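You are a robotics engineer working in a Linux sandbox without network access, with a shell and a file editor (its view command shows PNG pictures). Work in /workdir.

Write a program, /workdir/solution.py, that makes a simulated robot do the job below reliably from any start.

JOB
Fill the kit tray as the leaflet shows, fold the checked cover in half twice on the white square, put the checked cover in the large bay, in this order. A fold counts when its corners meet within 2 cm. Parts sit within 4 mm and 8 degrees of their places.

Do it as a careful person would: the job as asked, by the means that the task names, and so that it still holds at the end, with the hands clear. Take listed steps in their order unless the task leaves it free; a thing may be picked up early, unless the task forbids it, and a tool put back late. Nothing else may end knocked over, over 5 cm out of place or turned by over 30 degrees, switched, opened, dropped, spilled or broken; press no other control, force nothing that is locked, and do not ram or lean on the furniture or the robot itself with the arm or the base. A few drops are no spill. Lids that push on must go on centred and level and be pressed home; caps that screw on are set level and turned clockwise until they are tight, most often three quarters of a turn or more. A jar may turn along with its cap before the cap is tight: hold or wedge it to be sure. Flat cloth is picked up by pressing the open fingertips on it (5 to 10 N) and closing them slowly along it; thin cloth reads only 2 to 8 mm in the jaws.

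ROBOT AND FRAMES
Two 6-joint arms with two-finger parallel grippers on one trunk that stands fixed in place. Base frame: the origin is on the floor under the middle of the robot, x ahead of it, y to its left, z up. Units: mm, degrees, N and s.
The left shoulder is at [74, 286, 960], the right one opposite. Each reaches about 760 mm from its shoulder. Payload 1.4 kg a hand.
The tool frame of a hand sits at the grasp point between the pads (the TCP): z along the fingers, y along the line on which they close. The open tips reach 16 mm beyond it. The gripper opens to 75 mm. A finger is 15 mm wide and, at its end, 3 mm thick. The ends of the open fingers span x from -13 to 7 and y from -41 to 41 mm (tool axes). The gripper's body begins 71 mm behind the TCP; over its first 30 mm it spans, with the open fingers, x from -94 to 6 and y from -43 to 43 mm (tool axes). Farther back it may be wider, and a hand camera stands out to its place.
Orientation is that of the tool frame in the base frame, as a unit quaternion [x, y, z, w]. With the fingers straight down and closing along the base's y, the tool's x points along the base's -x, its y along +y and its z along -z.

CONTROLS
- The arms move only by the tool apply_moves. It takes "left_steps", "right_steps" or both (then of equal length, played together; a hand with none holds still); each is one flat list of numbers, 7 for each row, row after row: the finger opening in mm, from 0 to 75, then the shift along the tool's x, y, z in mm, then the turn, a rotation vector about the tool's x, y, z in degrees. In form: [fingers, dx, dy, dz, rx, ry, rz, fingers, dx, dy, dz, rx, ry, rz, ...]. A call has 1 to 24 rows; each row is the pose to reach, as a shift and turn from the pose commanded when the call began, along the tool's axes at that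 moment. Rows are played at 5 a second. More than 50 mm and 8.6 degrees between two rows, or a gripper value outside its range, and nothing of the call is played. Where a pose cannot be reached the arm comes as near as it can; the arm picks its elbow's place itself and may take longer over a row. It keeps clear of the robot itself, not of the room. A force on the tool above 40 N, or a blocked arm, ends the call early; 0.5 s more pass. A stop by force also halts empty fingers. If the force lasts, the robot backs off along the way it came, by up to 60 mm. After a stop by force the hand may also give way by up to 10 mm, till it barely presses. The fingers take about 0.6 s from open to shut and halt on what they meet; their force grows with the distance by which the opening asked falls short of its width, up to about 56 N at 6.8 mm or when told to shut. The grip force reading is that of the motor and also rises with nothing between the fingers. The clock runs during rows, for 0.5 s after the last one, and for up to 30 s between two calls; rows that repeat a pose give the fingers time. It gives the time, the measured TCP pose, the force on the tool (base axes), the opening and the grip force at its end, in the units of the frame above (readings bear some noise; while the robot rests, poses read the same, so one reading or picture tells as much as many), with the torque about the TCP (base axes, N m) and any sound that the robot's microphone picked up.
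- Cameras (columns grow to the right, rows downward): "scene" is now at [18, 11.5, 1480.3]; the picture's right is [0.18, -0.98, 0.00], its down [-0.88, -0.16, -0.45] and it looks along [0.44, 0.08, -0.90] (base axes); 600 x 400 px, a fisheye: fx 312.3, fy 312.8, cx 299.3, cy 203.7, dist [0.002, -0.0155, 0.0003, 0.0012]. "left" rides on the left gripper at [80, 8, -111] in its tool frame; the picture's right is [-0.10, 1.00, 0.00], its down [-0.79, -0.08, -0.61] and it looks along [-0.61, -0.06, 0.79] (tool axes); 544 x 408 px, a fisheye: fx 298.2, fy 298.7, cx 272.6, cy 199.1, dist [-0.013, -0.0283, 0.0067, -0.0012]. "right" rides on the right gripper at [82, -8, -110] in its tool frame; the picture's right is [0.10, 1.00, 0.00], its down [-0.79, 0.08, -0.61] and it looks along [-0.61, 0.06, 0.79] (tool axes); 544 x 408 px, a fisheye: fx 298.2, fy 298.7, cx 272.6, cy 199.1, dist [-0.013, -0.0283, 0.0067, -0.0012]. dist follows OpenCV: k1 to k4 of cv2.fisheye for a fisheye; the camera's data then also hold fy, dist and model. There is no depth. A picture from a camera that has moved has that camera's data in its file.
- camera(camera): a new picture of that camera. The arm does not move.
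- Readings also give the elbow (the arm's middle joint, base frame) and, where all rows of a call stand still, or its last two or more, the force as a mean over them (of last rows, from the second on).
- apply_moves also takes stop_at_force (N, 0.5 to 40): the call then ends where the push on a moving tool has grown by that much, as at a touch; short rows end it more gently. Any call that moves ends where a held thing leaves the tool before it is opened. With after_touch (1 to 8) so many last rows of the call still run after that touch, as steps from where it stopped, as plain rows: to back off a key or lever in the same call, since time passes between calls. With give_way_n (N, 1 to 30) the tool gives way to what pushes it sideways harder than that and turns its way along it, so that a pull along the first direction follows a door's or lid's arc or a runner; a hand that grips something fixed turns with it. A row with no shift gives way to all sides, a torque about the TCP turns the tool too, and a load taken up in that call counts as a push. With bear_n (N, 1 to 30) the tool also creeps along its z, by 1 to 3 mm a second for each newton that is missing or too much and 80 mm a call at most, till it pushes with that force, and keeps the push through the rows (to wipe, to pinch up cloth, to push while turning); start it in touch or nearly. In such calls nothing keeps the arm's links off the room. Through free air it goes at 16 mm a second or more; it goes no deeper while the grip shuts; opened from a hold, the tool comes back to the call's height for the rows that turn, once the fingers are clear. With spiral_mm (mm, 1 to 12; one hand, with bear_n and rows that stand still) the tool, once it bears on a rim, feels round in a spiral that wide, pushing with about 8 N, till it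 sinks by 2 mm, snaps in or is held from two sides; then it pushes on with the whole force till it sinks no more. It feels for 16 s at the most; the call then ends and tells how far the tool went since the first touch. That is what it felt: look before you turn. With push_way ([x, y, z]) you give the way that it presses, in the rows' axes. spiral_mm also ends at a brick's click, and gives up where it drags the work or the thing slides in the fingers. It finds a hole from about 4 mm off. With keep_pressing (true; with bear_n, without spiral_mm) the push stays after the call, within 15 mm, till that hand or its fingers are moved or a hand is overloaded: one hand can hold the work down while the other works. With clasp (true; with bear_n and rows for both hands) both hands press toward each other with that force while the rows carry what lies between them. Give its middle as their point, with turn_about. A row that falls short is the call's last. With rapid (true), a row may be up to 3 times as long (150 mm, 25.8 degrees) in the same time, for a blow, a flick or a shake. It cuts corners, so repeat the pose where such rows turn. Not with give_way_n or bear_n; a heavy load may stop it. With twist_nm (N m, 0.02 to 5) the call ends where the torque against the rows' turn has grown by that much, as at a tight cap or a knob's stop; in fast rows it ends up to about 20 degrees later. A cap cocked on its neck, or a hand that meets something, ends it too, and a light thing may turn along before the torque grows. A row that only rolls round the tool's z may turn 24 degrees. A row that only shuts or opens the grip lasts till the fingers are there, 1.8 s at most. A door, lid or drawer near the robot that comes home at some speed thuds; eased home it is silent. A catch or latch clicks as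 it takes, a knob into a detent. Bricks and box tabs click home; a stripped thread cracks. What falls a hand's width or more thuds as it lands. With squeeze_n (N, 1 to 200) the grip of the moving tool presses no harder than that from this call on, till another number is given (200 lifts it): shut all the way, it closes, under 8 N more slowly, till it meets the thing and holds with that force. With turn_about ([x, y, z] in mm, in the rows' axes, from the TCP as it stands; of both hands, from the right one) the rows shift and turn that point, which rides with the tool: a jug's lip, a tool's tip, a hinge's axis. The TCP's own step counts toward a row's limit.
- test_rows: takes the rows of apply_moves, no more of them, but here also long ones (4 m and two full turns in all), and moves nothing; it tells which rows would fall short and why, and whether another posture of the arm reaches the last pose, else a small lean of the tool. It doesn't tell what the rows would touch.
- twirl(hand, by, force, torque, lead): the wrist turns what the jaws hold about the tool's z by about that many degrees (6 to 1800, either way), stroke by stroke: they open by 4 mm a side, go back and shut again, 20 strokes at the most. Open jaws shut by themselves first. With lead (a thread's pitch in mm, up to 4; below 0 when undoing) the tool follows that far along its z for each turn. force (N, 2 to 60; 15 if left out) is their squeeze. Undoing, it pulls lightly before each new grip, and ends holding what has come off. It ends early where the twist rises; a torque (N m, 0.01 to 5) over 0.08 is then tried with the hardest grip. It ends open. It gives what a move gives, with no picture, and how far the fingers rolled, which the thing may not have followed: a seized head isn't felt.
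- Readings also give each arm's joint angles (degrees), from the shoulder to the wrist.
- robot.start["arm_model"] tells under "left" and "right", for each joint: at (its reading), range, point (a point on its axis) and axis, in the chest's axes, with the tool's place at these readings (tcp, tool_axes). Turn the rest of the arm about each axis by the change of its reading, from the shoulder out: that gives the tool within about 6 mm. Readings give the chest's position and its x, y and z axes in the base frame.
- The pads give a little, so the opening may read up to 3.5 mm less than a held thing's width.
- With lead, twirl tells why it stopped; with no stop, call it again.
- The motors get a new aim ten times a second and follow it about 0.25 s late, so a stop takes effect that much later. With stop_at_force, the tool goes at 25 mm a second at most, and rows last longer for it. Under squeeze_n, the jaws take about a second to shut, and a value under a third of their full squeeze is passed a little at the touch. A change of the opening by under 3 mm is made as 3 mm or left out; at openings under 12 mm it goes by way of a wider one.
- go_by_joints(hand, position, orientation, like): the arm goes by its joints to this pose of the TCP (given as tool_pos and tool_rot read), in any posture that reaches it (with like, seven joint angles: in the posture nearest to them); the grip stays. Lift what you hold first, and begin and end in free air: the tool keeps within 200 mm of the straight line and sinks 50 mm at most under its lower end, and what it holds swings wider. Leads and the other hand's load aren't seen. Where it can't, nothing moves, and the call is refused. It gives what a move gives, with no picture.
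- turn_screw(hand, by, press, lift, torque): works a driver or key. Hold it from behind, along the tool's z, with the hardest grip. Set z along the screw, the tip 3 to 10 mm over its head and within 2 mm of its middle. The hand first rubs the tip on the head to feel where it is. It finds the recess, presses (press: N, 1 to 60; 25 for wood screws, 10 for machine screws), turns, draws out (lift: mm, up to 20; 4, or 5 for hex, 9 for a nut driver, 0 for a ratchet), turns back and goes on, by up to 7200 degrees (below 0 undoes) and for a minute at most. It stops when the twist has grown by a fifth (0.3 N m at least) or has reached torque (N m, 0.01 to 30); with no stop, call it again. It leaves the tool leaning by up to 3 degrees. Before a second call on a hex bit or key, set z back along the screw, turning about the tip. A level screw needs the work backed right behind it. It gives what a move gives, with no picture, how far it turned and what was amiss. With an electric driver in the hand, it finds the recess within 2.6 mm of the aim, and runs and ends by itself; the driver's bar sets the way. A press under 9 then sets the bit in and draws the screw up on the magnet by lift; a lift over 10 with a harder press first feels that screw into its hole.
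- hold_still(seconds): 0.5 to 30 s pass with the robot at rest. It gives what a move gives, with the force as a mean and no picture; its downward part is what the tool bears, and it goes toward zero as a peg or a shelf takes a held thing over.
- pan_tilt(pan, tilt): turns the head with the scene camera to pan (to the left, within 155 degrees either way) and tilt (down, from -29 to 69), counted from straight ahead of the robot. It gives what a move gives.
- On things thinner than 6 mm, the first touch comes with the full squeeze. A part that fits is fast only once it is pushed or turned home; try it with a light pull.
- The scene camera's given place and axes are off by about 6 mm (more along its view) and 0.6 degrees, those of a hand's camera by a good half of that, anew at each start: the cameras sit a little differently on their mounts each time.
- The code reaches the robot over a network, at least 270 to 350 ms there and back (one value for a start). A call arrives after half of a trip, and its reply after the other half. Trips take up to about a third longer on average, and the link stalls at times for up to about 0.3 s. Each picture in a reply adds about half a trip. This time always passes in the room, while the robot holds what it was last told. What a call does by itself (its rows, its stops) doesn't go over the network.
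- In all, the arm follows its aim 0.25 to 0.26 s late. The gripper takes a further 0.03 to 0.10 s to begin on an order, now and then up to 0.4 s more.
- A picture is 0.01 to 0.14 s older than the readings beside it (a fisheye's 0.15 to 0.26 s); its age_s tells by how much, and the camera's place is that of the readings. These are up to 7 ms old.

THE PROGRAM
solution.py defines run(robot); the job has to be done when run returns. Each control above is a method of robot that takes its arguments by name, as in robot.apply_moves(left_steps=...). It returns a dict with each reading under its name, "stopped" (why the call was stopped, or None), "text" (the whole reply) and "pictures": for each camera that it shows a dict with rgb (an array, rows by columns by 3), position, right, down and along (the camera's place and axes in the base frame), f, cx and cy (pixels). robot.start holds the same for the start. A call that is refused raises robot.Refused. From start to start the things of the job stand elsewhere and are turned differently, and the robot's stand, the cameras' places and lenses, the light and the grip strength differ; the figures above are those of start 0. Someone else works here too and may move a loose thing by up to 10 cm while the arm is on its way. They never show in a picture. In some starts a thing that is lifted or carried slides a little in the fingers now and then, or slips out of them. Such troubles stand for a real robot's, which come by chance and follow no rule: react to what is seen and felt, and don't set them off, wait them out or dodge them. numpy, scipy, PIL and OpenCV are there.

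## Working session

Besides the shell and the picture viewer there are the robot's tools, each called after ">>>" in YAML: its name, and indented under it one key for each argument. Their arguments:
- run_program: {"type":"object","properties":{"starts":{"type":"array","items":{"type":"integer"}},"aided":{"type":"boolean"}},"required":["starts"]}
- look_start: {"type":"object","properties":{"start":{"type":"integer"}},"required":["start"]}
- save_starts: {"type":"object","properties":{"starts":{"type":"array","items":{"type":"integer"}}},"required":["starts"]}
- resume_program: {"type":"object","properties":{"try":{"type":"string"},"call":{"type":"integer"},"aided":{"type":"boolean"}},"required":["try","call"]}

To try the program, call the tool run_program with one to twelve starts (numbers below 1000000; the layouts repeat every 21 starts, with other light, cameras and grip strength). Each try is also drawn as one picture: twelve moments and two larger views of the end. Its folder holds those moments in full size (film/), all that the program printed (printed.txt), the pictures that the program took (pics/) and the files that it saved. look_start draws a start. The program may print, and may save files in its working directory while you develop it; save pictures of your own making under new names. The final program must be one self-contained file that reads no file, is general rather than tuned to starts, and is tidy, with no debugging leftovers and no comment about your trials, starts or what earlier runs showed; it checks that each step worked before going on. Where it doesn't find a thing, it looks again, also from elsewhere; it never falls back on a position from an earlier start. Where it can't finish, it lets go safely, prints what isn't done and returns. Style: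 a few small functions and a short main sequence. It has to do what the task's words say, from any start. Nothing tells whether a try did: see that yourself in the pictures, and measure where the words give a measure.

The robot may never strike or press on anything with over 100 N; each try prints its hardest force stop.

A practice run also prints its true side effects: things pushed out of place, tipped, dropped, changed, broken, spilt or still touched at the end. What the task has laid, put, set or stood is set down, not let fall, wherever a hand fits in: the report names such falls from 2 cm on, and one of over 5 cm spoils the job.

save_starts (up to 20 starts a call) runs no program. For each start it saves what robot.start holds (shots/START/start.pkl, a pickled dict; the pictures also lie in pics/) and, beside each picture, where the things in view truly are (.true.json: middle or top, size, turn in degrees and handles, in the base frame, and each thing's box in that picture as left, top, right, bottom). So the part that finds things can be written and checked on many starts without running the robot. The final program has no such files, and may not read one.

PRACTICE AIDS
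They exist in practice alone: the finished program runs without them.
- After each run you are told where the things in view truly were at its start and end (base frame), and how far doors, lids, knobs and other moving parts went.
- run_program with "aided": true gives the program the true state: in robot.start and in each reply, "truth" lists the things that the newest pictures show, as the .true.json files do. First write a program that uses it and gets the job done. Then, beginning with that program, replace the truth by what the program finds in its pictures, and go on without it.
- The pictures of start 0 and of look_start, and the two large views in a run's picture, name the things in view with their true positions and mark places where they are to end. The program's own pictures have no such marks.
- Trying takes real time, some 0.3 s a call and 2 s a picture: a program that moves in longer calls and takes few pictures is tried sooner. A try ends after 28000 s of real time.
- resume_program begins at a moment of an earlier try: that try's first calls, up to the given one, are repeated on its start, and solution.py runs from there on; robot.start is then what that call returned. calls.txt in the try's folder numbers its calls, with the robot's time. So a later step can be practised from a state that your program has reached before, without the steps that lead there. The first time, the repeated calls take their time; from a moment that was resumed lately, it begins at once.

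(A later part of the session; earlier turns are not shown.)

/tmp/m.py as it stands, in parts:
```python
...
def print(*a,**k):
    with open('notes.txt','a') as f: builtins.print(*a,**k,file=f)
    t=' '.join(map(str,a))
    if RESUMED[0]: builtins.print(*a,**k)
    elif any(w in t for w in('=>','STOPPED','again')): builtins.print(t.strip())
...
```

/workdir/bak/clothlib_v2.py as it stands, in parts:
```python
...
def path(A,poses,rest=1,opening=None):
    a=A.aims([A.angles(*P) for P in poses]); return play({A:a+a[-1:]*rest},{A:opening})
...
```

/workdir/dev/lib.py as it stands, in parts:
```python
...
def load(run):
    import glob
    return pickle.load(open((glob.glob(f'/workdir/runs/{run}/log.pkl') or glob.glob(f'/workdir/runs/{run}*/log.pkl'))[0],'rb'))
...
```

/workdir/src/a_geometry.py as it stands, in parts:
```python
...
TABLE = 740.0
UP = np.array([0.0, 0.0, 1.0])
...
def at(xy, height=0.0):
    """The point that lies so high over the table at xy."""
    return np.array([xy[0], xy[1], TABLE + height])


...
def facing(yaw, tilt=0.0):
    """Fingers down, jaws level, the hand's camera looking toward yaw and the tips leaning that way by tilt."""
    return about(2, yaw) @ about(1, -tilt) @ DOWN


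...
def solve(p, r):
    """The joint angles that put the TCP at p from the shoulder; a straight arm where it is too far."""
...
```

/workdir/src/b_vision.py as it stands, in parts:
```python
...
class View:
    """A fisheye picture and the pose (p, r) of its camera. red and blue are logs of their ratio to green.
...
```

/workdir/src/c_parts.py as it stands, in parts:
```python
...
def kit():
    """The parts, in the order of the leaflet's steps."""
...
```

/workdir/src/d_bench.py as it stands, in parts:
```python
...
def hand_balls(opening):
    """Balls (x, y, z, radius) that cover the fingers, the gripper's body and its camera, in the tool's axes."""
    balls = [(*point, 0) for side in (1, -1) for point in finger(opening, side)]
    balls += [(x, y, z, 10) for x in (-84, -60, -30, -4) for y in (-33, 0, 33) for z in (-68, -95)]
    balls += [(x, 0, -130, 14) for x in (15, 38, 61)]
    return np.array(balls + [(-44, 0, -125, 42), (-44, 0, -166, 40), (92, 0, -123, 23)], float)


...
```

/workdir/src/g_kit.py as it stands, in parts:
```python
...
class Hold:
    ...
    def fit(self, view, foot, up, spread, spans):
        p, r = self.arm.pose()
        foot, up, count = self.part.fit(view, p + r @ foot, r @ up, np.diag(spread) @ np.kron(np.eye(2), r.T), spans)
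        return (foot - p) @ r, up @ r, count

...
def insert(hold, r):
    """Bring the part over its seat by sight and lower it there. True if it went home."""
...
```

```bash
cd /workdir; cat src/g_kit.py; sed 's/\], \[/|/g; s/[][]//g; s/, /,/g' runs/153_start39/notes.txt | cut -c1-330 | head -30
```

```text
# ---------------------------------------------------------------- planning the way of a part

TILTS, YAWS = np.r_[0:48:4, 48:60:2], np.arange(-180, 180, 10)
HOVER = 60.0


def pad(r):
    """Where the axis of a held part crosses the tool: a hand that leans far out takes it with the very tips."""
    stretch = np.clip((np.degrees(np.arccos(np.minimum(-r[..., 2, 2], 1))) - 49) / 7, 0, 1)
    return np.array([-1.5, 0.0, 7.0]) + 9 * stretch[..., None] * UP


def grasp_pose(part, foot, r):
    return foot + part.grip * UP - dot(r, pad(r)[..., None, :]), r


def grasp_costs(arm, part, foot, yaws, gap, tilts=TILTS):
    """How awkward it is to hold the part on foot, by tilt and yaw; endless where the arm cannot."""
    p, r = grasp_pose(part, foot, facing(yaws, tilts[:, None]))
    low, high = arm.angles(p, r), arm.angles(p + HOVER * UP, r)
    costs = (low[..., 4] / 40) ** 2 + (low[..., 5] / 90) ** 2 + (42 / low[..., 2]) ** 4 + ((tilts[:, None] - 12) / 25) ** 2
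    costs[~(in_range(low, 4) & in_range(high, 2))] = np.inf
    for k in zip(*np.nonzero(costs < np.inf)):
        room = arm.room(low[k], 2 * part.radius + gap, part)
        costs[k] += 12 / (room + 2) if room > -0.5 and arm.reaches(low[k]) else np.inf
    return costs


def stopovers(bench, part):
    """Free spots on the table from which the tray is within easy reach, the handiest first."""
    feet = patch(part.foot, 360, 20)
    bare = sample(table_red(bench.view).astype(np.float32), bench.view.project(feet[:, None] + ring(40, 0, range(0, 360, 30))))
    others = [other.foot for other in bench.parts if other.foot is not None and other is not part]
    feet = feet[(bare.min(1) > 0.5) & (cdist(feet, others).min(1) > 90) & (norm(feet - part.foot) > 70)]
    out = np.min([norm((feet - arm.base)[:, :2]) for arm in bench.arms], 0)
    return feet[np.argsort(abs(out - 420) + 0.15 * norm(feet - part.foot))]


def plan_transfer(bench, part):
    """The arm, its hand's turn at the part and at the goal, and that goal: the seat if it can be, else a stopover."""
    spin = 0.0 if part.lettering is None else wrap(bench.tray[2] - 90 - part.lettering)
    picks = {arm: grasp_costs(arm, part, part.foot, YAWS, 20) for arm in bench.arms}
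    astray = abs(wrap(YAWS - YAWS[:, None])) * (part.lettering is not None)

    def best(foot, penalty, gap):
        plans = [(np.inf,)]
        for arm, pick in picks.items():
            usable = pick.min(1) < np.inf
            if usable.any():
                place = grasp_costs(arm, part, foot, YAWS + spin, gap, TILTS[usable])
                costs = pick[usable, :, None] + place[:, None] + penalty
                tilt, here, there = np.unravel_index(costs.argmin(), costs.shape)
                tilt = TILTS[usable][tilt]
                plans.append((costs.min(), arm, facing(YAWS[here], tilt), facing(YAWS[there] + spin, tilt)))
        return min(plans, key=lambda plan: plan[0])
    cost, *direct = best(bench.seat(part) + 4 * UP, 1000 * astray, 8)
    NOTE('plan', None, part=part, cost=cost, plan=direct)
    if cost > 12:
        for foot in stopovers(bench, part)[:40]:
            price, *plan = best(foot, astray / 12, 14)
            if price < np.inf:
                return *plan, foot
    if cost > 1000:
        raise Trouble(f'the {part.name} is out of reach')
    return *direct, None


# ---------------------------------------------------------------- moving a part

class Hold:
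    """A part in a hand. foot and up are in the tool's axes."""

    def __init__(self, arm, part):
        self.arm, self.part = arm, part
        p, r = arm.pose()
        foot, up = (part.foot - p) @ r, unit(part.up @ r * [1, 0, 1])
        self.foot, self.up, _ = self.fit(arm.look(), foot * [1, 0, 1], up, [0.5, 0.7, 0.3, 0.3, 0.3, 0], (4, 3, 2, 2))
        part.foot = None

    def fit(self, view, foot, up, spread, spans):
        p, r = self.arm.pose()
        foot, up, count = self.part.fit(view, p + r @ foot, r @ up, np.diag(spread) @ np.kron(np.eye(2), r.T), spans)
        return (foot - p) @ r, up @ r, count

    def measure(self):
        """Look whether the part has slid in the hand. Gives the view; raises Trouble if the part is gone."""
        arm, part = self.arm, self.part
        if arm.width < 2 * part.radius - 9:
            arm.load = arm.load[:0]
            raise Trouble(f'the {part.name} is not in the hand')
        view, (p, r) = arm.look(), arm.pose()
        slips = np.array(list(product(range(-12, 13, 3), range(-30, 10, 3), range(-40, 41, 8))))
        ups = about(1, slips[:, 2]) @ self.up
        feet = self.foot + part.grip * (self.up - ups) + slips[:, :1] * np.cross([0, 1, 0], self.up) + slips[:, 1:2] * self.up
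        k = (part.match(view, p + feet @ r.T, ups @ r.T) - norm(slips / [40, 80, 120])).argmax()
        guesses = [(self.foot - slide * self.up, self.up) for slide in (0, 5, 10, 15, 20, -6)] + [(feet[k], ups[k])]
        kept = self.fit(view, self.foot, self.up, [0.02] * 6, (2,))[2]
        slid = max((self.fit(view, *guess, [2, 0.5, 4, 0.3, 1.5, 0], (7, 5, 3, 2, 2)) for guess in guesses),
                   key=lambda fit: fit[2] - 100 * norm(fit[1] - self.up))
        NOTE('held', arm, hold=self, view=view, slid=slid, score=0, kept=kept)
        if slid[2] > 1.15 * kept + 12:
            self.foot, self.up, _ = slid
        arm.load = np.pad(part.shape(self.foot, self.up), ((0, 0), (0, 1)))
        return view

    def pose(self, foot, r, up=UP):
        """The tool's pose, turned about like r, that stands the part on foot."""
        axis = np.cross(r @ self.up, up)
        r = turn(unit(axis) * np.degrees(np.arctan2(norm(axis), up @ r @ self.up))) @ r
        return foot - r @ self.foot, r

    def where(self):
        p, r = self.arm.pose()
        return p + r @ self.foot, r @ self.up

    def lift(self):
        """Raise the part to the height at which it is carried."""
        (p, r), height = self.arm.pose(), self.where()[0][2] - TABLE
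        rises = [rise for rise in (2, 5, 10, 18, 30, 45, HOVER) if height + rise < HOVER + 12]
        if rises:
            trace(self.arm, [(p + rise * UP, r) for rise in rises], rest=3)

    def release(self):
        """Open the fingers a little and draw them up."""
        arm, part, (p, r) = self.arm, self.part, self.arm.pose()
        part.foot, part.up, part.lettering = *self.where(), None
        arm.load = arm.load[:0]
        wide = 2 * part.radius + 8
        arm.follow([arm.q] * 4, wide, learn=False)
        arm.follow([leaning(arm, p + height * UP, r) for height in (2, 6, 12, 20, 30, 45, HOVER)], rest=3, learn=False)


def spot_closely(arm, part):
    """Look just where the part stands between the open fingers."""
    view, offsets = arm.look(), np.array(list(product(range(-16, 17, 4), repeat=3)))
    NOTE('look', arm, part=part, view=view)
    scores = part.match(view, part.foot + offsets) - norm(offsets) / 150
    foot, count = part.fit_standing(view, [part.foot, part.foot + offsets[scores.argmax()]], (0, -9, 9))
    NOTE('close', None, score=scores.max(), count=count, off=foot - part.foot)
    if scores.max() < 0.2 or count < 25:
        raise Trouble(f'the {part.name} is not where it was')
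    part.foot = foot


def approach(arm, part, r):
    """Bring the open hand over the part. False if what it sees there calls for a new plan."""
    expected, known, opening = part.foot, part.lettering is not None, min(75.0, 2 * part.radius + 20)
    arm.travel(arm.angles(*grasp_pose(part, part.foot + HOVER * UP - r[:, 2] * [80, 80, 0], r)), opening=opening, rest=3)
    view = arm.look()
    NOTE('look', arm, part=part, view=view)
    if not arm.bench.spot(view, part, patch(part.foot, 120, 4)):
        raise Trouble(f'the {part.name} is not where it was')
    if part.labelled and not known:
        part.lettering = read_label(view, part.foot + part.height * UP)
        return False
    return norm(part.foot - expected) < 25


def take(arm, part, r):
    """Come down round the part by sight, grip it and lift it."""
    point = pad(r)
    arm.move(*grasp_pose(part, part.foot + 55 * UP, r), 12, rest=0, learn=False)
    arm.move(*grasp_pose(part, part.foot + 30 * UP, r), 8, rest=3)
    arm.steer(point, part.foot + (part.grip + 30) * UP, 1.5)
    for _ in range(4):
        p, r = arm.pose()
        arm.shift((part.foot + part.grip * UP - p - r @ point) * UP, 4)
        arm.steer(point, part.foot + part.grip * UP, 1.0)
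        spot_closely(arm, part)
        p, r = arm.pose()
        if norm(part.foot + part.grip * UP - p - r @ point) < 2.5:
            break
    play({arm: [solve(*arm.sent)] * 6}, {arm: 0.0}, squeeze_n=25)
    hold = Hold(arm, part)
    hold.lift()
    hold.measure()
    return hold


def see_seat(arm, part, view, shape):
    """The part's seat and the tray's up, as the hand's camera sees them past the shape."""
    bench, usable = arm.bench, unhidden(view)
    for hidden in [shape] + [other.shape(other.foot, other.up) for other in bench.parts if other.foot is not None]:
        if view.own(hidden)[:, 2].min() > 20:
            usable &= ~covered(view, hidden)
    expected = view.own(at(bench.tray)), view.r.T @ about(2, bench.tray[2])
    p, r, share, count = fit_tray(view, *expected, (8, 6, 4, 3, 2, 2), usable, 5.0, 0.7)
    if share < 0.7:
        p, r, share, count = max((p, r, share, count), search_tray(view, *expected, usable), key=lambda fit: fit[3])
    NOTE('tray', arm, share=share, count=count, off=view.p + view.r @ (p + r @ part.seat) - bench.seat(part), up=view.r @ r[:, 2])
    if share < 0.5 or count < 40:
        raise TrayMoved('the tray is not where it was')
    return view.p + view.r @ (p + r @ part.seat), view.r @ r[:, 2]


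def insert(hold, r):
    """Bring the part over its seat by sight and lower it there. True if it went home."""
    arm, part = hold.arm, hold.part
    depth = part.entry - FLOOR

    def sight():
        view = hold.measure()
        seat, up = see_seat(arm, part, view, part.shape(*hold.where()))
        NOTE('off', arm, off=hold.where()[0] - seat, lean=hold.where()[1] - up)
        return seat, up, hold.where()[0] - seat
    arm.travel(leaning(arm, *hold.pose(arm.bench.seat(part) + 70 * UP, r)), rest=3)
    seat, up, off = sight()
    arm.move(*hold.pose(seat + (depth + 10) * up, r, up), 7, rest=3)
    for aside in np.outer((0, 0, 1.5, -1.5), np.cross(r[:, 1], UP)):
        for _ in range(4):
            arm.steer(hold.foot, seat + aside + (depth + 6) * up, 0.4)
            rise = (seat + (depth + 3) * up - hold.where()[0])[2]
            if abs(rise) > 1.5:
                arm.shift(rise * up)
                arm.steer(hold.foot, seat + aside + (depth + 3) * up, 0.4)
            seat, up, off = sight()
            if norm((off - aside)[:2]) < 0.7:
                break
        arm.shift((1 - off[2]) * up)
        seat, up, off = sight()
        if off[2] < depth / 2:
            return True
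    return False


def set_down(hold, foot, r):
    arm = hold.arm
    hold.lift()
    arm.travel(leaning(arm, *hold.pose(foot + HOVER * UP, r)), rest=3)
    hold.measure()
    arm.move(*hold.pose(foot + 10 * UP, r), 8, rest=3)
    arm.shift((foot - 2 * UP - hold.where()[0]) * UP)


def check_seat(arm, part):
    """Look whether the part, just let go, stands in its seat."""
    view = arm.look()
    seat, up = see_seat(arm, part, view, part.shape(part.foot, part.up))
    score = part.match(view, patch(seat, 3, 1.5)).max()
    foot, _, count = part.fit(view, seat, up, np.diag([1, 1, 6, 0.5, 0.5, 0])[:5])
    if part.labelled:
        part.lettering = read_label(view, foot + part.height * up)
    askew = part.labelled and abs(wrap(arm.bench.tray[2] - 90 - part.lettering)) > 5
    NOTE('check', arm, view=view, part=part, score=score, off=foot - seat, count=count, seat=seat)
    part.seated = score > 0.2 and norm(foot - seat) < 5 and not askew


def transfer(bench, part):
    """Take the part to its seat, or a step toward it."""
    for _ in range(4):
        arm, here, there, stopover = plan_transfer(bench, part)
        for other in bench.arms:
            if other is not arm:
                other.park()
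        if approach(arm, part, here):
            break
    else:
        return
    origin = part.foot
    hold = take(arm, part, here)
    try:
        home = stopover is None and insert(hold, there)
    except TrayMoved:
        home = False
    if not home:
        set_down(hold, *((origin, here) if stopover is None else (stopover, there)))
    hold.release()
    NOTE('released', arm, part=part, home=home)
    if home:
        check_seat(arm, part)


def search(bench, part):
    """Look for a part that the head does not see, with the hands' cameras."""
    for arm, yaw in product(bench.arms[::-1], (0, 35, -35)):
        q = arm.angles(arm.base + about(2, yaw) @ [330, 0, 20], facing(yaw, 15))
        arm.travel(q, rest=3)
        found = bench.spot(arm.look(), part, bench.ground())
        arm.park()
        if found:
            return
    raise Trouble(f'the {part.name} is not in sight')

 ready@56
pink spool cost 1.1 r 12,-20,40 | -2 4 71 | 1 0 36 | 0 1 35 | 0 -1 34 | -1 0 33 | 0 1 4 home 1 745 chk 0.76 0,0,1 155
teal spool cost 1.3 r 16,30,10 | 0 -1 68 | 1 0 34 | 0 0 33 | 1 0 4 home 1 745 chk 0.87 0,0,2 160 spot pincushion 0.39
needle tube cost 1.5 r 20,10,40 | 1 -1 69 | -1 -1 16 | -1 -1 19 | 0 0 15 | 2 1 3 home 1 745 chk 0.69 0,0,2 65
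braid reel cost 2.4 r 12,-10,80 close 0.46 13 2,0,1Looking again: the braid reel is not where it was.

braid reel cost 2.4 r 12,-10,80 | -1 3 70 | 0 -1 33 | 1 0 33 | 1 1 3 home 1 745 chk 0.77 0,0,1 128 pincushion@231
pincushion cost 23.6 r 56,10,-250 spot pincushion 0.39 close 0.39 38 7,6,-8 close 0.52 118 21,5,1Looking again: the pincushion is not in the hand.
 spot pincushion 0.22 pincushion@256 spot pincushion 0.39
pincushion cost 3.3 r 16,0,50 spot pincushion 0.02Looking again: the pincushion is not where it was.
 spot pincushion 0.22 pincushion@264 spot pincushion 0.32
pincushion cost 6.2 r 12,90,40 spot pincushion 0.30
pincushion cost 3.7 l 4,-60,-40 spot pincushion 0.12Looking again: the pincushion is not where it was.
 spot pincushion 0.22 pincushion@279 spot pincushion 0.32
pincushion cost 6.2 l 4,-60,-40 spot pincushion 0.19Looking again: the pincushion is not where it was.
 spot pincushion 0.23 pincushion@289 spot pincushion 0.30 spot pincushion 0.28 spot pincushion 0.14 spot pincushion 0.18 spot pincushion 0.05 spot pincushion 0.15Looking again: the pincushion is not in sight.
 spot pincushion 0.22 pincushion@313 spot pincushion 0.29 spot pincushion 0.28 spot pincushion 0.13 spot pincushion 0.17 spot pincushion 0.03 spot pincushion 0.15Looking again: the pincushion is not in sight.
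 spot pincushion 0.22 pincushion@337 spot pincushion 0.31
pincushion cost 11.2 l 28,-80,-120 spot pincushion 0.18
STOPPED the pincushion is not where it was
calls 345
```

```bash
cd /workdir; cat dev/looks.py; python3 - <<'E'
import sys; sys.path.insert(0,'dev')
from lib import *
L=load('153_start39')
idx=[i for i,l in enumerate(L) if l.get('name')=='pincushion' or (l.get('part') is not None)]
for i,l in enumerate(L):
    if l.get('name')=='pincushion': print(i,l.get('what'),l['side'],np.round(l.get('foot',0)), [k for k in l if k not in('pic',)])
E
cat src/c_parts.py
```

```text
"last hand looks of runs: dev/looks.py run:name:count ..."
import sys; sys.path.insert(0,'dev')
from lib import *
ims=[]
for a in sys.argv[2:]:
    run,name,idx=a.split(':'); Ls=[l for l in load(run) if l.get('what') in('look','held','check') and name in l['name']]
    for i in eval('['+idx+']'):
        l=Ls[i]; v=View(l['pic']); part=[p for p in kit() if name in p.name][0]
        im=draw(v,v.project(part.shape(l['foot'],l.get('up',UP))),k=1)[::-1,::-1][28:,52:492]; im=np.ascontiguousarray(cv2.resize(im,(330,285),interpolation=cv2.INTER_AREA))
        cv2.putText(im,'%s %s %d/%d'%(run[-7:],l['what'],i,len(Ls)),(3,14),0,.5,(0,255,255),1); ims.append(im)
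sheet(ims,int(sys.argv[1]))
40 look right [ 749. -133.  740.] ['what', 'side', 'name', 'foot', 'pose']
41 look right [ 731. -141.  742.] ['what', 'side', 'name', 'foot', 'pose']
42 look right [ 738. -135.  734.] ['what', 'side', 'name', 'foot', 'pose']
43 look right [ 759. -129.  735.] ['what', 'side', 'name', 'foot', 'pose']
44 look right [ 759. -130.  734.] ['what', 'side', 'name', 'foot', 'pose']
45 look right [ 574. -314.  740.] ['what', 'side', 'name', 'foot', 'pose']
46 look right [289.  -8. 740.] ['what', 'side', 'name', 'foot', 'pose']
47 look left [252. -13. 740.] ['what', 'side', 'name', 'foot', 'pose']
48 look left [290. -19. 745.] ['what', 'side', 'name', 'foot', 'pose']
49 look left [289. -11. 740.] ['what', 'side', 'name', 'foot', 'pose']


# ---------------------------------------------------------------- finding the parts

def tinted(view, hue, width, least):
    """How much each pixel has this hue, and at least this strength of it; the table's red sets the white balance."""
    table = table_red(view)
    red, blue = view.red - np.median(view.red[table]) + 0.39, view.blue - np.median(view.blue[table]) - 0.055
    off = wrap(np.degrees(np.arctan2(blue, red)) - hue) / width
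    return (np.exp(-off ** 4) * np.clip((np.hypot(red, blue) - least) / 0.12, 0, 1) * (view.light > 35)).astype(np.float32)


def ring(radius, height, degrees):
    return [(radius * np.cos(a), radius * np.sin(a), height) for a in np.radians(degrees)]


def toward(view, feet, ups):
    """Axes for parts that stand on feet: z along ups, x toward the camera."""
    across = unit(np.cross(ups, view.p - feet))
    return np.stack(np.broadcast_arrays(np.cross(across, ups), across, ups), -1)


class Band:
    """A stretch of one colour on a part. mix weighs red, green and blue so that it is lighter than all around it."""

    def __init__(self, tint, mix, profile, topped=True):
        self.tint, self.mix, self.topped = tint, np.array(mix, np.float32), topped
        self.surface = np.array([ring(radius, height, range(0, 360, 5)) for height, radius in profile]).reshape(-1, 3)
        (low, wide), (high, narrow) = profile[0], profile[-1]
        levels = [(z, np.interp(z, *np.transpose(profile))) for z in np.linspace(low + 2.5, high - 2.5, 4)]
        self.side = [point for z, radius in levels for point in ring(radius, z, (-55, 0, 55))]
        self.outside = [point for z, radius in levels for point in ring(radius + 4, z, (-90, 90))]
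        self.outside += ring(wide + 2, low - 2, (-40, -15, 15, 40))

    def outline(self, view, foot, axes):
        """The band's edges, in the part's own axes."""
        hull = self.surface[cv2.convexHull(view.project(self.surface @ axes.T + foot).astype(np.float32),
                                           returnPoints=False)[:, 0]]
        edges = np.concatenate([straight(a, b, unit((a + b) / 2 - hull.mean(0)), 3.0)[::1 + (norm(b - a) < 6)]
                                for a, b in zip(hull, np.roll(hull, -1, 0))])
        if self.topped:
            return edges
        high, radius = self.surface[-1, 2], norm(self.surface[-1, :2])
        near = circle((0, 0, high), radius, n=72)[np.r_[-14:15]]
        near[:, 2] = near[:, 0] + 0.2 * UP
        return np.concatenate([edges[edges[:, 0, 2] < high - 2], near])


class Part:
    """A round part. It belongs at seat in the tray, where it is guided from the height entry down."""

    def __init__(self, name, radius, height, seat, entry, grip, bands, labelled=False):
        self.name, self.radius, self.height, self.entry, self.grip, self.bands = name, radius, height, entry, grip, bands
        self.seat = np.array([*seat, FLOOR])
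        self.labelled, self.foot, self.up, self.lettering, self.seated = labelled, None, UP, None, False

    def post(self):
        top = self.foot + self.height * self.up
        return *self.foot[:2], *top[:2], self.radius, max(self.foot[2], top[2]) - TABLE + self.radius * norm(self.up[:2])

    def shape(self, foot, up):
        """Points round the part's foot and top."""
        side = unit(np.cross(up, [0.3, 0.1, 0.01]))
        rims = [ring(self.radius + 1, height, range(0, 360, 30)) for height in (0, self.height)]
        return np.reshape(rims, (-1, 3)) @ np.array([side, np.cross(up, side), up]) + foot

    def match(self, view, feet, ups=UP, usable=1.0):
        """How well the part's colours fit the picture, from 0 to 1, if it stands on each of feet."""
        axes = toward(view, feet, ups).swapaxes(-1, -2)

        def share(likeness, points):
            return sample(blur(likeness * usable, 0.6), view.project(feet[:, None] + np.array(points) @ axes)).mean(1)
        bands = [(band, tinted(view, *band.tint)) for band in self.bands if band.tint]
        sides = np.mean([share(likeness, band.side) - share(likeness, band.outside) for band, likeness in bands], 0)
        top = share(np.maximum(bands[0][1], white(view)), ring(0.5 * self.radius, self.height - 5, range(30, 360, 60)))
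        beyond = share(bands[0][1], ring(self.radius + 4, self.height + 3, (140, 180, 220)))
        return sides * (0.5 + 0.5 * top - 0.3 * beyond)

    def fit(self, view, foot, up, ways, spans=(7, 5, 3, 2, 2)):
        """Fit the part's edges. ways holds shifts and turns as big as they may be. Gives foot, up and the count that fit."""
        axes = toward(view, foot, up)
        outlines = [band.outline(view, foot, axes) for band in self.bands]
        shades = [(view.soft @ band.mix / 100, len(outline)) for band, outline in zip(self.bands, outlines)]
        edges, ways = (np.concatenate(outlines) - self.grip * UP) @ axes.T, np.array(ways, float)

        def model(x):
            return view.own(edges @ turn(x @ ways[:, 3:]).T + foot + self.grip * up + x @ ways[:, :3])
        x, good, _ = fit_outline(view, shades, model, np.ones(len(ways)), spans, view.clear)
        leant = turn(x @ ways[:, 3:]) @ up
        return foot + x @ ways[:, :3] + self.grip * (up - leant), leant, good.sum()

    def fit_standing(self, view, feet, depths=(0,)):
        """The foot, near one of feet or so much farther from the camera, on which the most edges fit, and their count."""
        starts = [foot + depth * unit(foot + self.grip * UP - view.p) for foot in feet for depth in depths]
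        fits = [self.fit(view, start, UP, np.diag([4, 4, 2, 0.3, 0.3, 0])[:5]) for start in starts]
        return max(fits, key=lambda fit: fit[2] - norm(fit[0] - feet[0]))[::2]


def covered(view, points):
    """The pixels behind the convex shape that the points span."""
    hull = cv2.convexHull(view.project(points).astype(np.int32))
    return cv2.fillConvexPoly(np.zeros(view.light.shape, np.uint8), hull, 1) > 0


def patch(middle, reach, step):
    """A level grid of points round middle."""
    offsets = np.arange(-reach, reach + 0.01, step)
    return middle + np.stack(np.meshgrid(offsets, offsets, [0], indexing='ij'), -1).reshape(-1, 3)


def read_label(view, top):
    """The heading along which the lettering on the tin's lid runs."""
    rows, columns = np.mgrid[-24:25, -68:69] / 4
    green = np.log(view.rgb[..., 1] + 10)

    def label(degrees):
        return sample(green, view.project(top + np.stack([columns, -rows, 0 * rows], -1) @ about(2, degrees).T))
    word = cv2.putText(np.zeros((32, 122), np.float32), 'BUTTONS', (0, 26), cv2.FONT_HERSHEY_SIMPLEX, 1, 1, 3)
    word = blur(cv2.resize(word, (112, 24)), 1.5)
    axis = max(range(180), key=lambda degrees: label(degrees).mean())
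    return min((axis, axis - 180), key=lambda d: cv2.matchTemplate(label(d)[6:-6], word, cv2.TM_CCOEFF_NORMED).min())


def spool(name, hue, mix, radius, height, seat):
    return Part(name, radius, height, seat, PEG_TOP, height - 14,
                [Band((hue, 22, 0.1), mix, [(2.5, radius - 1), (height - 4.5, radius - 1)], topped=False),
                 Band(None, mix, [(height - 0.01, radius - 2.3), (height, radius - 2.3)])])


def kit():
    """The parts, in the order of the leaflet's steps."""
    dome = [(27, 22.9), (31, 23.3), (35, 22.3), (38.7, 20), (42.5, 15), (44.5, 8)]
    return [spool('pink spool', 30, (0.5, -2, 1.5), 17, 56, PEGS[0]),
            spool('teal spool', 172, (-1.5, 0.75, 0.75), 17, 56, PEGS[1]),
            Part('needle tube', 11.3, 58, CUPS[0][0], CUP_TOP, 42,
                 [Band((235, 25, 0.15), (-1, 1.3, -0.3), [(0, 11.15), (56, 11.15), (57.5, 9.7)])]),
            spool('braid reel', 276, (0.1, 0.9, -1), 25, 40, PEGS[2]),
            Part('pincushion', 24, 45, CUPS[1][0], CUP_TOP, 24,
                 [Band((-7, 22, 0.48), (0.1, -0.8, 0.1), dome),
                  Band((303, 20, 0.15), (-0.6, 2, -1.4), [(0, 24), (26, 24), (27, 23)], topped=False)]),
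            Part('button tin', 22, 40, CUPS[2][0], CUP_TOP, 28,
                 [Band((64, 20, 0.15), (-0.3, -0.7, 1), [(29, 22), (39, 22), (40, 21)])], labelled=True)]
```

```bash
cd /workdir; python3 dev/looks.py 5 153_start39:pincushion:0,1,2,3,4; ls runs/153_start39/pics | wc -l; grep -n "" runs/153_start39/calls.txt | sed -n 231,258p | cut -c1-150; for d in runs/153_start*; do grep -h "cost" $d/notes.txt | grep -v '^cover' | awk -v d=${d##*start} '{for(i=1;i<=NF;i++) if($i=="cost" && $(i+1)>8) print d, $1,$2,$3,$4,$5,$6,$7,$8,$9,$10}' | tr -d '[]'; done
```

```text
216
231:231 497.1 s hold_still
232:232 502.4 s apply_moves
233:233 502.7 s camera
234:234 504.9 s apply_moves
235:235 507.1 s apply_moves
236:236 509.3 s apply_moves
237:237 513.1 s apply_moves
238:238 515.7 s apply_moves
239:239 517.4 s apply_moves
240:240 517.7 s camera
241:241 520.9 s apply_moves
242:242 522.7 s apply_moves
243:243 523.0 s camera
244:244 525.4 s apply_moves
245:245 527.0 s apply_moves
246:246 528.6 s apply_moves
247:247 530.2 s apply_moves
248:248 530.5 s camera
249:249 533.7 s apply_moves
250:250 534.0 s camera
251:251 537.4 s apply_moves
252:252 537.7 s camera
253:253 540.9 s apply_moves
254:254 546.0 s apply_moves
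255:255 546.2 s camera
256:256 548.8 s hold_still
257:257 553.3 s apply_moves
258:258 553.6 s camera
25 pincushion cost 10.3 l 54, -50, -40 SLIP 0.6 0.2
26 pincushion cost 13.0 r 52, 10, -260 spot pincushion 0.38
31 button tin cost 10.3 r 52, 10, 70  
31 button tin cost 20013.0 r 52, 30, 65 home 0
37 button tin cost 50007.4 r 36, 80, 67 home 0
39 pincushion cost 23.6 r 56, 10, -250 spot pincushion 0.39
39 pincushion cost 11.2 l 28, -80, -120 spot pincushion 0.18
```

View /workdir/m.png

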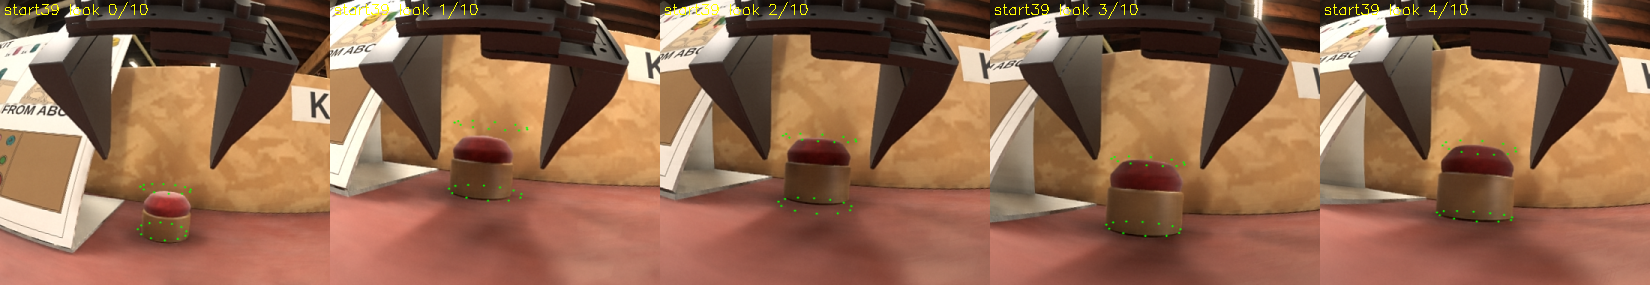

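```bash
cd /workdir; python3 - <<'E'
import sys,glob,json; sys.path.insert(0,'dev')
from lib import *
for rn in ('153_start39','158_start39'):
  L=load(rn)
  print(rn,[ (l.get('what'),t['centre']) for l in L for t in (l.get('truth') or []) if t['name']=='pincushion'][:6])
far=[]
for f in sorted(glob.glob('shots/*/pics/*.true.json')):
    d=json.load(open(f)); d=d if isinstance(d,list) else d.get('things',d)
    for t in d:
        if 'centre' in t and t['name']!='checked cover' and 'tray' not in t['name']:
            c=np.array(t['centre']); r=min(np.hypot(c[0]-74,c[1]-y) for y in (286,-286))
            far.append((round(r),f.split('/')[1],t['name'],c.round().tolist()))
for x in sorted(set(map(lambda x:(x[0],x[1],x[2],tuple(x[3])),far)))[::-1][:14]: print(x)
E
cat src/a_geometry.py | sed -n 1,111p
```

```text
153_start39 [('ready', [735.0, -129.0, 763.0]), ('held', [735.0, -129.0, 763.0]), ('held', [735.0, -129.0, 763.0]), ('held', [735.0, -129.0, 763.0]), ('held', [735.0, -129.0, 763.0]), ('held', [735.0, -129.0, 763.0])]
158_start39 [('ready', [735.0, -129.0, 763.0]), ('cover', [735.0, -129.0, 763.0]), ('pressed1', [735.0, -129.0, 763.0]), ('tent1', [735.0, -129.0, 763.0]), ('pressed1', [735.0, -129.0, 763.0]), ('tent1', [735.0, -129.0, 763.0])]
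(692, '5', 'pincushion', (765.0, -247.0, 763.0))
(688, '19', 'leaflet', (738.0, 105.0, 873.0))
(681, '12', 'leaflet', (739.0, 141.0, 873.0))
(679, '18', 'pincushion', (735.0, -129.0, 763.0))
(675, '2', 'leaflet', (738.0, 162.0, 873.0))
(674, '15', 'leaflet', (729.0, 125.0, 873.0))
(668, '10', 'button tin', (729.0, -153.0, 760.0))
(662, '3', 'leaflet', (727.0, 176.0, 873.0))
(656, '4', 'pincushion', (674.0, -22.0, 763.0))
(651, '4', 'thread spool', (686.0, 64.0, 768.0))
(649, '8', 'leaflet', (715.0, 182.0, 873.0))
(644, '10', 'leaflet', (705.0, 157.0, 873.0))
(633, '9', 'thread spool', (698.0, -395.0, 768.0))
(632, '0', 'button tin', (705.0, -253.0, 760.0))
"""Fill the kit tray, fold the checked cover twice and lay it in the large bay."""
from functools import lru_cache
from itertools import product

import cv2
import numpy as np
from scipy import ndimage
from scipy.optimize import least_squares
from scipy.spatial.distance import cdist
from scipy.spatial.transform import Rotation

TABLE = 740.0
UP = np.array([0.0, 0.0, 1.0])


class Trouble(Exception):
    """A step did not work out."""


class TrayMoved(Trouble):
    """The tray is not where it was."""


# ---------------------------------------------------------------- geometry

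def turn(vector):
    return Rotation.from_rotvec(vector, degrees=True).as_matrix()


def turn_of(matrix):
    return Rotation.from_matrix(matrix).as_rotvec(degrees=True)


def about(axis, degrees):
    c, s = np.cos(np.radians(degrees)), np.sin(np.radians(degrees))
    i, j = (axis + 1) % 3, (axis + 2) % 3
    m = np.zeros(np.shape(c) + (3, 3))
    m[..., axis, axis], m[..., i, i], m[..., i, j], m[..., j, i], m[..., j, j] = 1, c, -s, s, c
    return m


def dot(a, b):
    return (a * b).sum(-1)


def norm(v):
    return np.linalg.norm(v, axis=-1)


def unit(v):
    return v / (norm(v)[..., None] + 1e-12)


def heading(v):
    return np.degrees(np.arctan2(v[..., 1], v[..., 0]))


def wrap(degrees):
    return (degrees + 180) % 360 - 180


def at(xy, height=0.0):
    """The point that lies so high over the table at xy."""
    return np.array([xy[0], xy[1], TABLE + height])


DOWN = np.diag([-1.0, 1.0, -1.0])


def facing(yaw, tilt=0.0):
    """Fingers down, jaws level, the hand's camera looking toward yaw and the tips leaning that way by tilt."""
    return about(2, yaw) @ about(1, -tilt) @ DOWN


# ---------------------------------------------------------------- kinematics

SHOULDER = {'left': np.array([60.0, 300.0, 960.0]), 'right': np.array([60.0, -300.0, 960.0])}
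WRIST = np.array([44.0, 0.0, 166.3])
UPPER_ARM, FOREARM = 264.0, np.array([245.0, 0.0, 60.0])
LOWEST = np.array([-115.0, -60.0, 20.0, -85.0, -85.0, -114.0])
HIGHEST = np.array([115.0, 114.0, 165.0, 85.0, 85.0, 114.0])


def links(q):
    """Elbow, wrist and TCP from the shoulder, and the tool's axes, at the joint angles q (or at many such)."""
    yaw, lift, bend, pitch, side, roll = np.moveaxis(q, -1, 0)
    r = about(2, yaw)
    elbow = 20 * r[..., 0] + (r @ about(1, lift))[..., 2] * UPPER_ARM
    wrist = elbow + r @ about(1, lift + bend - 90) @ FOREARM
    r = r @ about(1, lift + bend + pitch - 180)
    tool = r @ about(0, side) @ about(2, roll) @ DOWN
    return elbow, wrist, wrist - 74 * r[..., 2] + tool @ WRIST, tool


def solve(p, r):
    """The joint angles that put the TCP at p from the shoulder; a straight arm where it is too far."""
    w = p - r @ WRIST
    yaw = heading(w)
    m = about(2, -yaw) @ r @ DOWN
    pitch, side, roll = np.degrees([np.arctan2(m[..., 0, 2], m[..., 2, 2]), -np.arcsin(np.clip(m[..., 1, 2], -1, 1)),
                                    np.arctan2(m[..., 1, 0], m[..., 1, 1])])
    out, up = norm(w[..., :2]) - 20 + 74 * np.sin(np.radians(pitch)), w[..., 2] + 74 * np.cos(np.radians(pitch))
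    fore = norm(FOREARM)
    bend = np.arccos(np.clip((out ** 2 + up ** 2 - UPPER_ARM ** 2 - fore ** 2) / (2 * UPPER_ARM * fore), -1, 1))
    lift = np.degrees(np.arctan2(out, up) - np.arctan2(fore * np.sin(bend), UPPER_ARM + fore * np.cos(bend)))
    elbow = np.degrees(bend + np.arctan2(FOREARM[2], FOREARM[0]))
    return np.stack([yaw, lift, elbow, pitch + 180 - lift - elbow, side, roll], -1)


def in_range(q, margin=0.0):
    return ((q > LOWEST + margin) & (q < HIGHEST - margin)).all(-1)
```

```bash
cd /workdir; python3 - <<'E'
import sys,glob,json; sys.path.insert(0,'dev')
from lib import *
L=load('153_start39')
part=[p for p in kit() if p.name=='pincushion'][0]
for i in range(40,45):
    l=L[i]; v=View(l['pic']); p,r=l['pose']
    res=[]
    for dx in (-20,-10,0,10,20,30):
      for dz in (-6,0,6):
        f,u,c=part.fit(v,np.array([735+dx,-130,738.+dz]),UP,np.diag([4,4,2,.3,.3,0])[:5]); res.append((c,np.round(f).tolist(),np.round(u,2).tolist()))
    print(i,'tcp',np.round(p),'tilt',np.degrees(np.arccos(-r[2,2])).round(),'cam',v.p.round(),sorted(res)[::-1][:2])
for i in range(36,60):
    l=L[i]; print(i,l.get('what'),[t['centre'] for t in (l.get('truth') or []) if t['name']=='pincushion'])
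E
cat src/f_calibrate.py; python3 - <<'E'
import pickle,sys
sys.path.insert(0,'/workdir/dev')
from lib import *
import glob
print(glob.glob('/workdir/runs/153_start39/state*'))
E
```

```text
40 tcp [ 667. -143.  827.] tilt 55.0 cam [ 535. -178.  825.] [(np.int64(127), [761.0, -133.0, 731.0], [0.0, 0.0, 1.0]), (np.int64(124), [759.0, -133.0, 732.0], [0.0, -0.0, 1.0])]
41 tcp [ 717. -143.  774.] tilt 56.0 cam [ 585. -178.  772.] [(np.int64(130), [759.0, -129.0, 735.0], [-0.0, -0.0, 1.0]), (np.int64(128), [759.0, -129.0, 735.0], [-0.0, -0.0, 1.0])]
42 tcp [ 724. -138.  774.] tilt 58.0 cam [ 594. -175.  765.] [(np.int64(122), [760.0, -130.0, 735.0], [-0.0, 0.0, 1.0]), (np.int64(115), [759.0, -129.0, 735.0], [-0.0, -0.0, 1.0])]
43 tcp [ 743. -133.  789.] tilt 65.0 cam [ 614. -170.  763.] [(np.int64(91), [754.0, -130.0, 734.0], [-0.0, -0.0, 1.0]), (np.int64(87), [761.0, -130.0, 734.0], [0.0, 0.0, 1.0])]
44 tcp [ 744. -133.  780.] tilt 66.0 cam [ 616. -170.  753.] [(np.int64(76), [756.0, -130.0, 735.0], [-0.0, 0.0, 1.0]), (np.int64(70), [756.0, -130.0, 735.0], [-0.0, -0.0, 1.0])]
36 held [[735.0, -129.0, 763.0]]
37 held [[735.0, -129.0, 763.0]]
38 held [[735.0, -129.0, 763.0]]
39 check []
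40 look []
41 look []
42 look []
43 look []
44 look []
45 look []
46 look []
47 look []
48 look []
49 look []


# ---------------------------------------------------------------- calibration

def lookouts(arm, tray, count=9):
    """Joint angles, as unlike as can be, from which the hand's camera sees the tray from a safe height."""
    dice = np.random.default_rng(0)
    options = []
    for _ in range(1500):
        r = facing(dice.uniform(-120, 120), dice.uniform(-10, 35)) @ about(0, dice.uniform(-12, 12))
        camera = placed(np.array([0, 50, 20]), tray) - r @ [-0.45, 0, 0.89] * dice.uniform(200, 380)
        p = camera - r @ arm.mount[0]
        farthest = tray[0] + (200 if p[1] < tray[1] - 80 else 110)
        if 875 < p[2] < 1050 and 270 < p[0] < farthest and camera[0] > 220 and camera[2] > 905:
            options.append(arm.angles(p, r))
    options = np.array([q for q in options if in_range(q, 12)])
    scaled = options * [2.5, 1, 1, 0.7, 0.7, 0.4]
    chosen = [norm(scaled - scaled.mean(0)).argmin()]
    while len(chosen) < count:
        chosen.append(norm(scaled[:, None] - scaled[chosen]).min(1).argmax())
    route = [chosen.pop(0)]
    while chosen:
        route.append(chosen.pop(norm(options[chosen] - options[route[-1]]).argmin()))
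    return options[route]


def fit_errors(arm, sights, tray):
    """Set the arm's errors so that its camera sees the tray where it did. Gives the misses, in mm."""
    def misses(errors):
        arm.errors = errors
        rows = []
        for q, (p, r) in sights:
            camera, axes = arm.camera_pose(q)
            rows.append([*camera + axes @ p - at(tray), *5 * turn_of(axes @ r @ about(2, -tray[2]))])
        return np.array(rows)
    fit = least_squares(lambda e: np.concatenate([misses(e).ravel() / 0.7, (e - USUAL_ERRORS) / ERROR_SPREAD]),
                        arm.errors, loss='soft_l1', x_scale=ERROR_SPREAD, ftol=1e-4)
    return norm(misses(fit.x))


def calibrate(arm, tray):
    """Learn the arm's errors and its camera's mount from several looks at the tray. True if they agree."""
    sights, shots = [], []
    for q in lookouts(arm, tray):
        arm.travel(q, rest=3)
        view = arm.look()
        shots.append(view.rgb)
        p, r, share, count = search_tray(view, view.own(at(tray)), view.r.T @ about(2, tray[2]), unhidden(view))
        if share > 0.6 and count > 200:
            sights.append((arm.q, (p, r)))
            fit_errors(arm, sights, tray)
    view.light = blur(np.percentile(shots, 75, axis=0).max(2), 0.7)
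    mount, share = fit_mount(view, *arm.mount, 75.0)
    if len(sights) < 6 or share < 0.6:
        return False
    arm.mount = mount, arm.mount[1]
    return np.sort(fit_errors(arm, sights, tray))[-2] < 3.5
['/workdir/runs/153_start39/state_ready.pkl', '/workdir/runs/153_start39/state_pincushion.pkl']Traceback (most recent call last):
  File "<stdin>", line 13, in <module>
IndexError: list index out of range
```

```bash
cd /workdir; cat > /tmp/r.py <<'E'
import sys; sys.path.insert(0,'dev')
from lib import *
for grip in (24,30,34):
  out=[]
  for tilt in range(44,70,2):
    r=facing(0,tilt); best=0
    pd=np.array([-1.5,0,7.])+9*np.clip((tilt-49)/7,0,1)*UP
    hb=hand_balls(68.); 
    p=at([0,0],grip)-r@pd
    room=((hb[:,:3]@r.T+p)[:,2]-hb[:,3]-TABLE).min()
    reach=[max(x for x in range(600,780) if solve(p+[x,0,-960],r)[2]>e) for e in (24,20.5)]
    out.append('%d:%s rm%.0f'%(tilt,reach,room))
  print(grip,*out)
E
python3 /tmp/r.py; python3 - <<'E'
import pickle
d=pickle.load(open('/workdir/shots/18/start.pkl','rb')); 
for j in d['arm_model']['right']['joints'] if 'joints' in d['arm_model']['right'] else d['arm_model']['right']: print(j)
E
grep -h "pincushion" runs/153_start26/notes.txt | tr -d '[],' | cut -c1-300; grep -l . runs/1[2-5]*_start18/notes.txt | xargs grep -h "^pincushion" | tr -d '[],' | cut -c1-200
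```

```text
24 44:[675, 676] rm12 46:[682, 683] rm12 48:[689, 690] rm12 50:[697, 698] rm13 52:[705, 707] rm10 54:[714, 715] rm6 56:[722, 723] rm1 58:[728, 729] rm-5 60:[733, 735] rm-10 62:[739, 740] rm-16 64:[743, 745] rm-22 66:[748, 749] rm-28 68:[752, 753] rm-34
30 44:[675, 676] rm18 46:[682, 683] rm18 48:[689, 690] rm18 50:[697, 698] rm19 52:[705, 707] rm16 54:[714, 715] rm12 56:[722, 723] rm7 58:[728, 729] rm1 60:[734, 735] rm-4 62:[739, 740] rm-10 64:[744, 745] rm-16 66:[748, 750] rm-22 68:[752, 754] rm-28
34 44:[674, 676] rm22 46:[682, 683] rm22 48:[689, 690] rm22 50:[697, 698] rm23 52:[705, 707] rm20 54:[714, 715] rm16 56:[722, 724] rm11 58:[728, 729] rm5 60:[734, 735] rm-0 62:[739, 740] rm-6 64:[744, 745] rm-12 66:[749, 750] rm-18 68:[753, 754] rm-24
at
range
point
axis
slides
tcp
tool_axes
braid reel cost 3.3 r 28 -10 60 | 2 0 69 | -2 0 33 | 0 1 34 | 1 1 3 home 1 745 chk 0.77 1 0 0 144 pincushion@223
pincushion cost 13.0 r 52 10 -260 spot pincushion 0.38 close 0.51 83 13 7 -6 close 0.52 93 6 2 1 SLIP 2.7 -0.0 -3.1 44>65 home 0 pincushion@263
pincushion cost 2.8 r 12 -20 40 | 2 1 69 | 0 -1 17 | 2 1 3 home 1 745 chk 0.40 0 0 1 52
pincushion cost infLooking again: the pincushion is out of reach.
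pincushion cost infLooking again: the pincushion is out of reach.
pincushion cost infLooking again: the pincushion is out of reach.
pincushion cost inf
```

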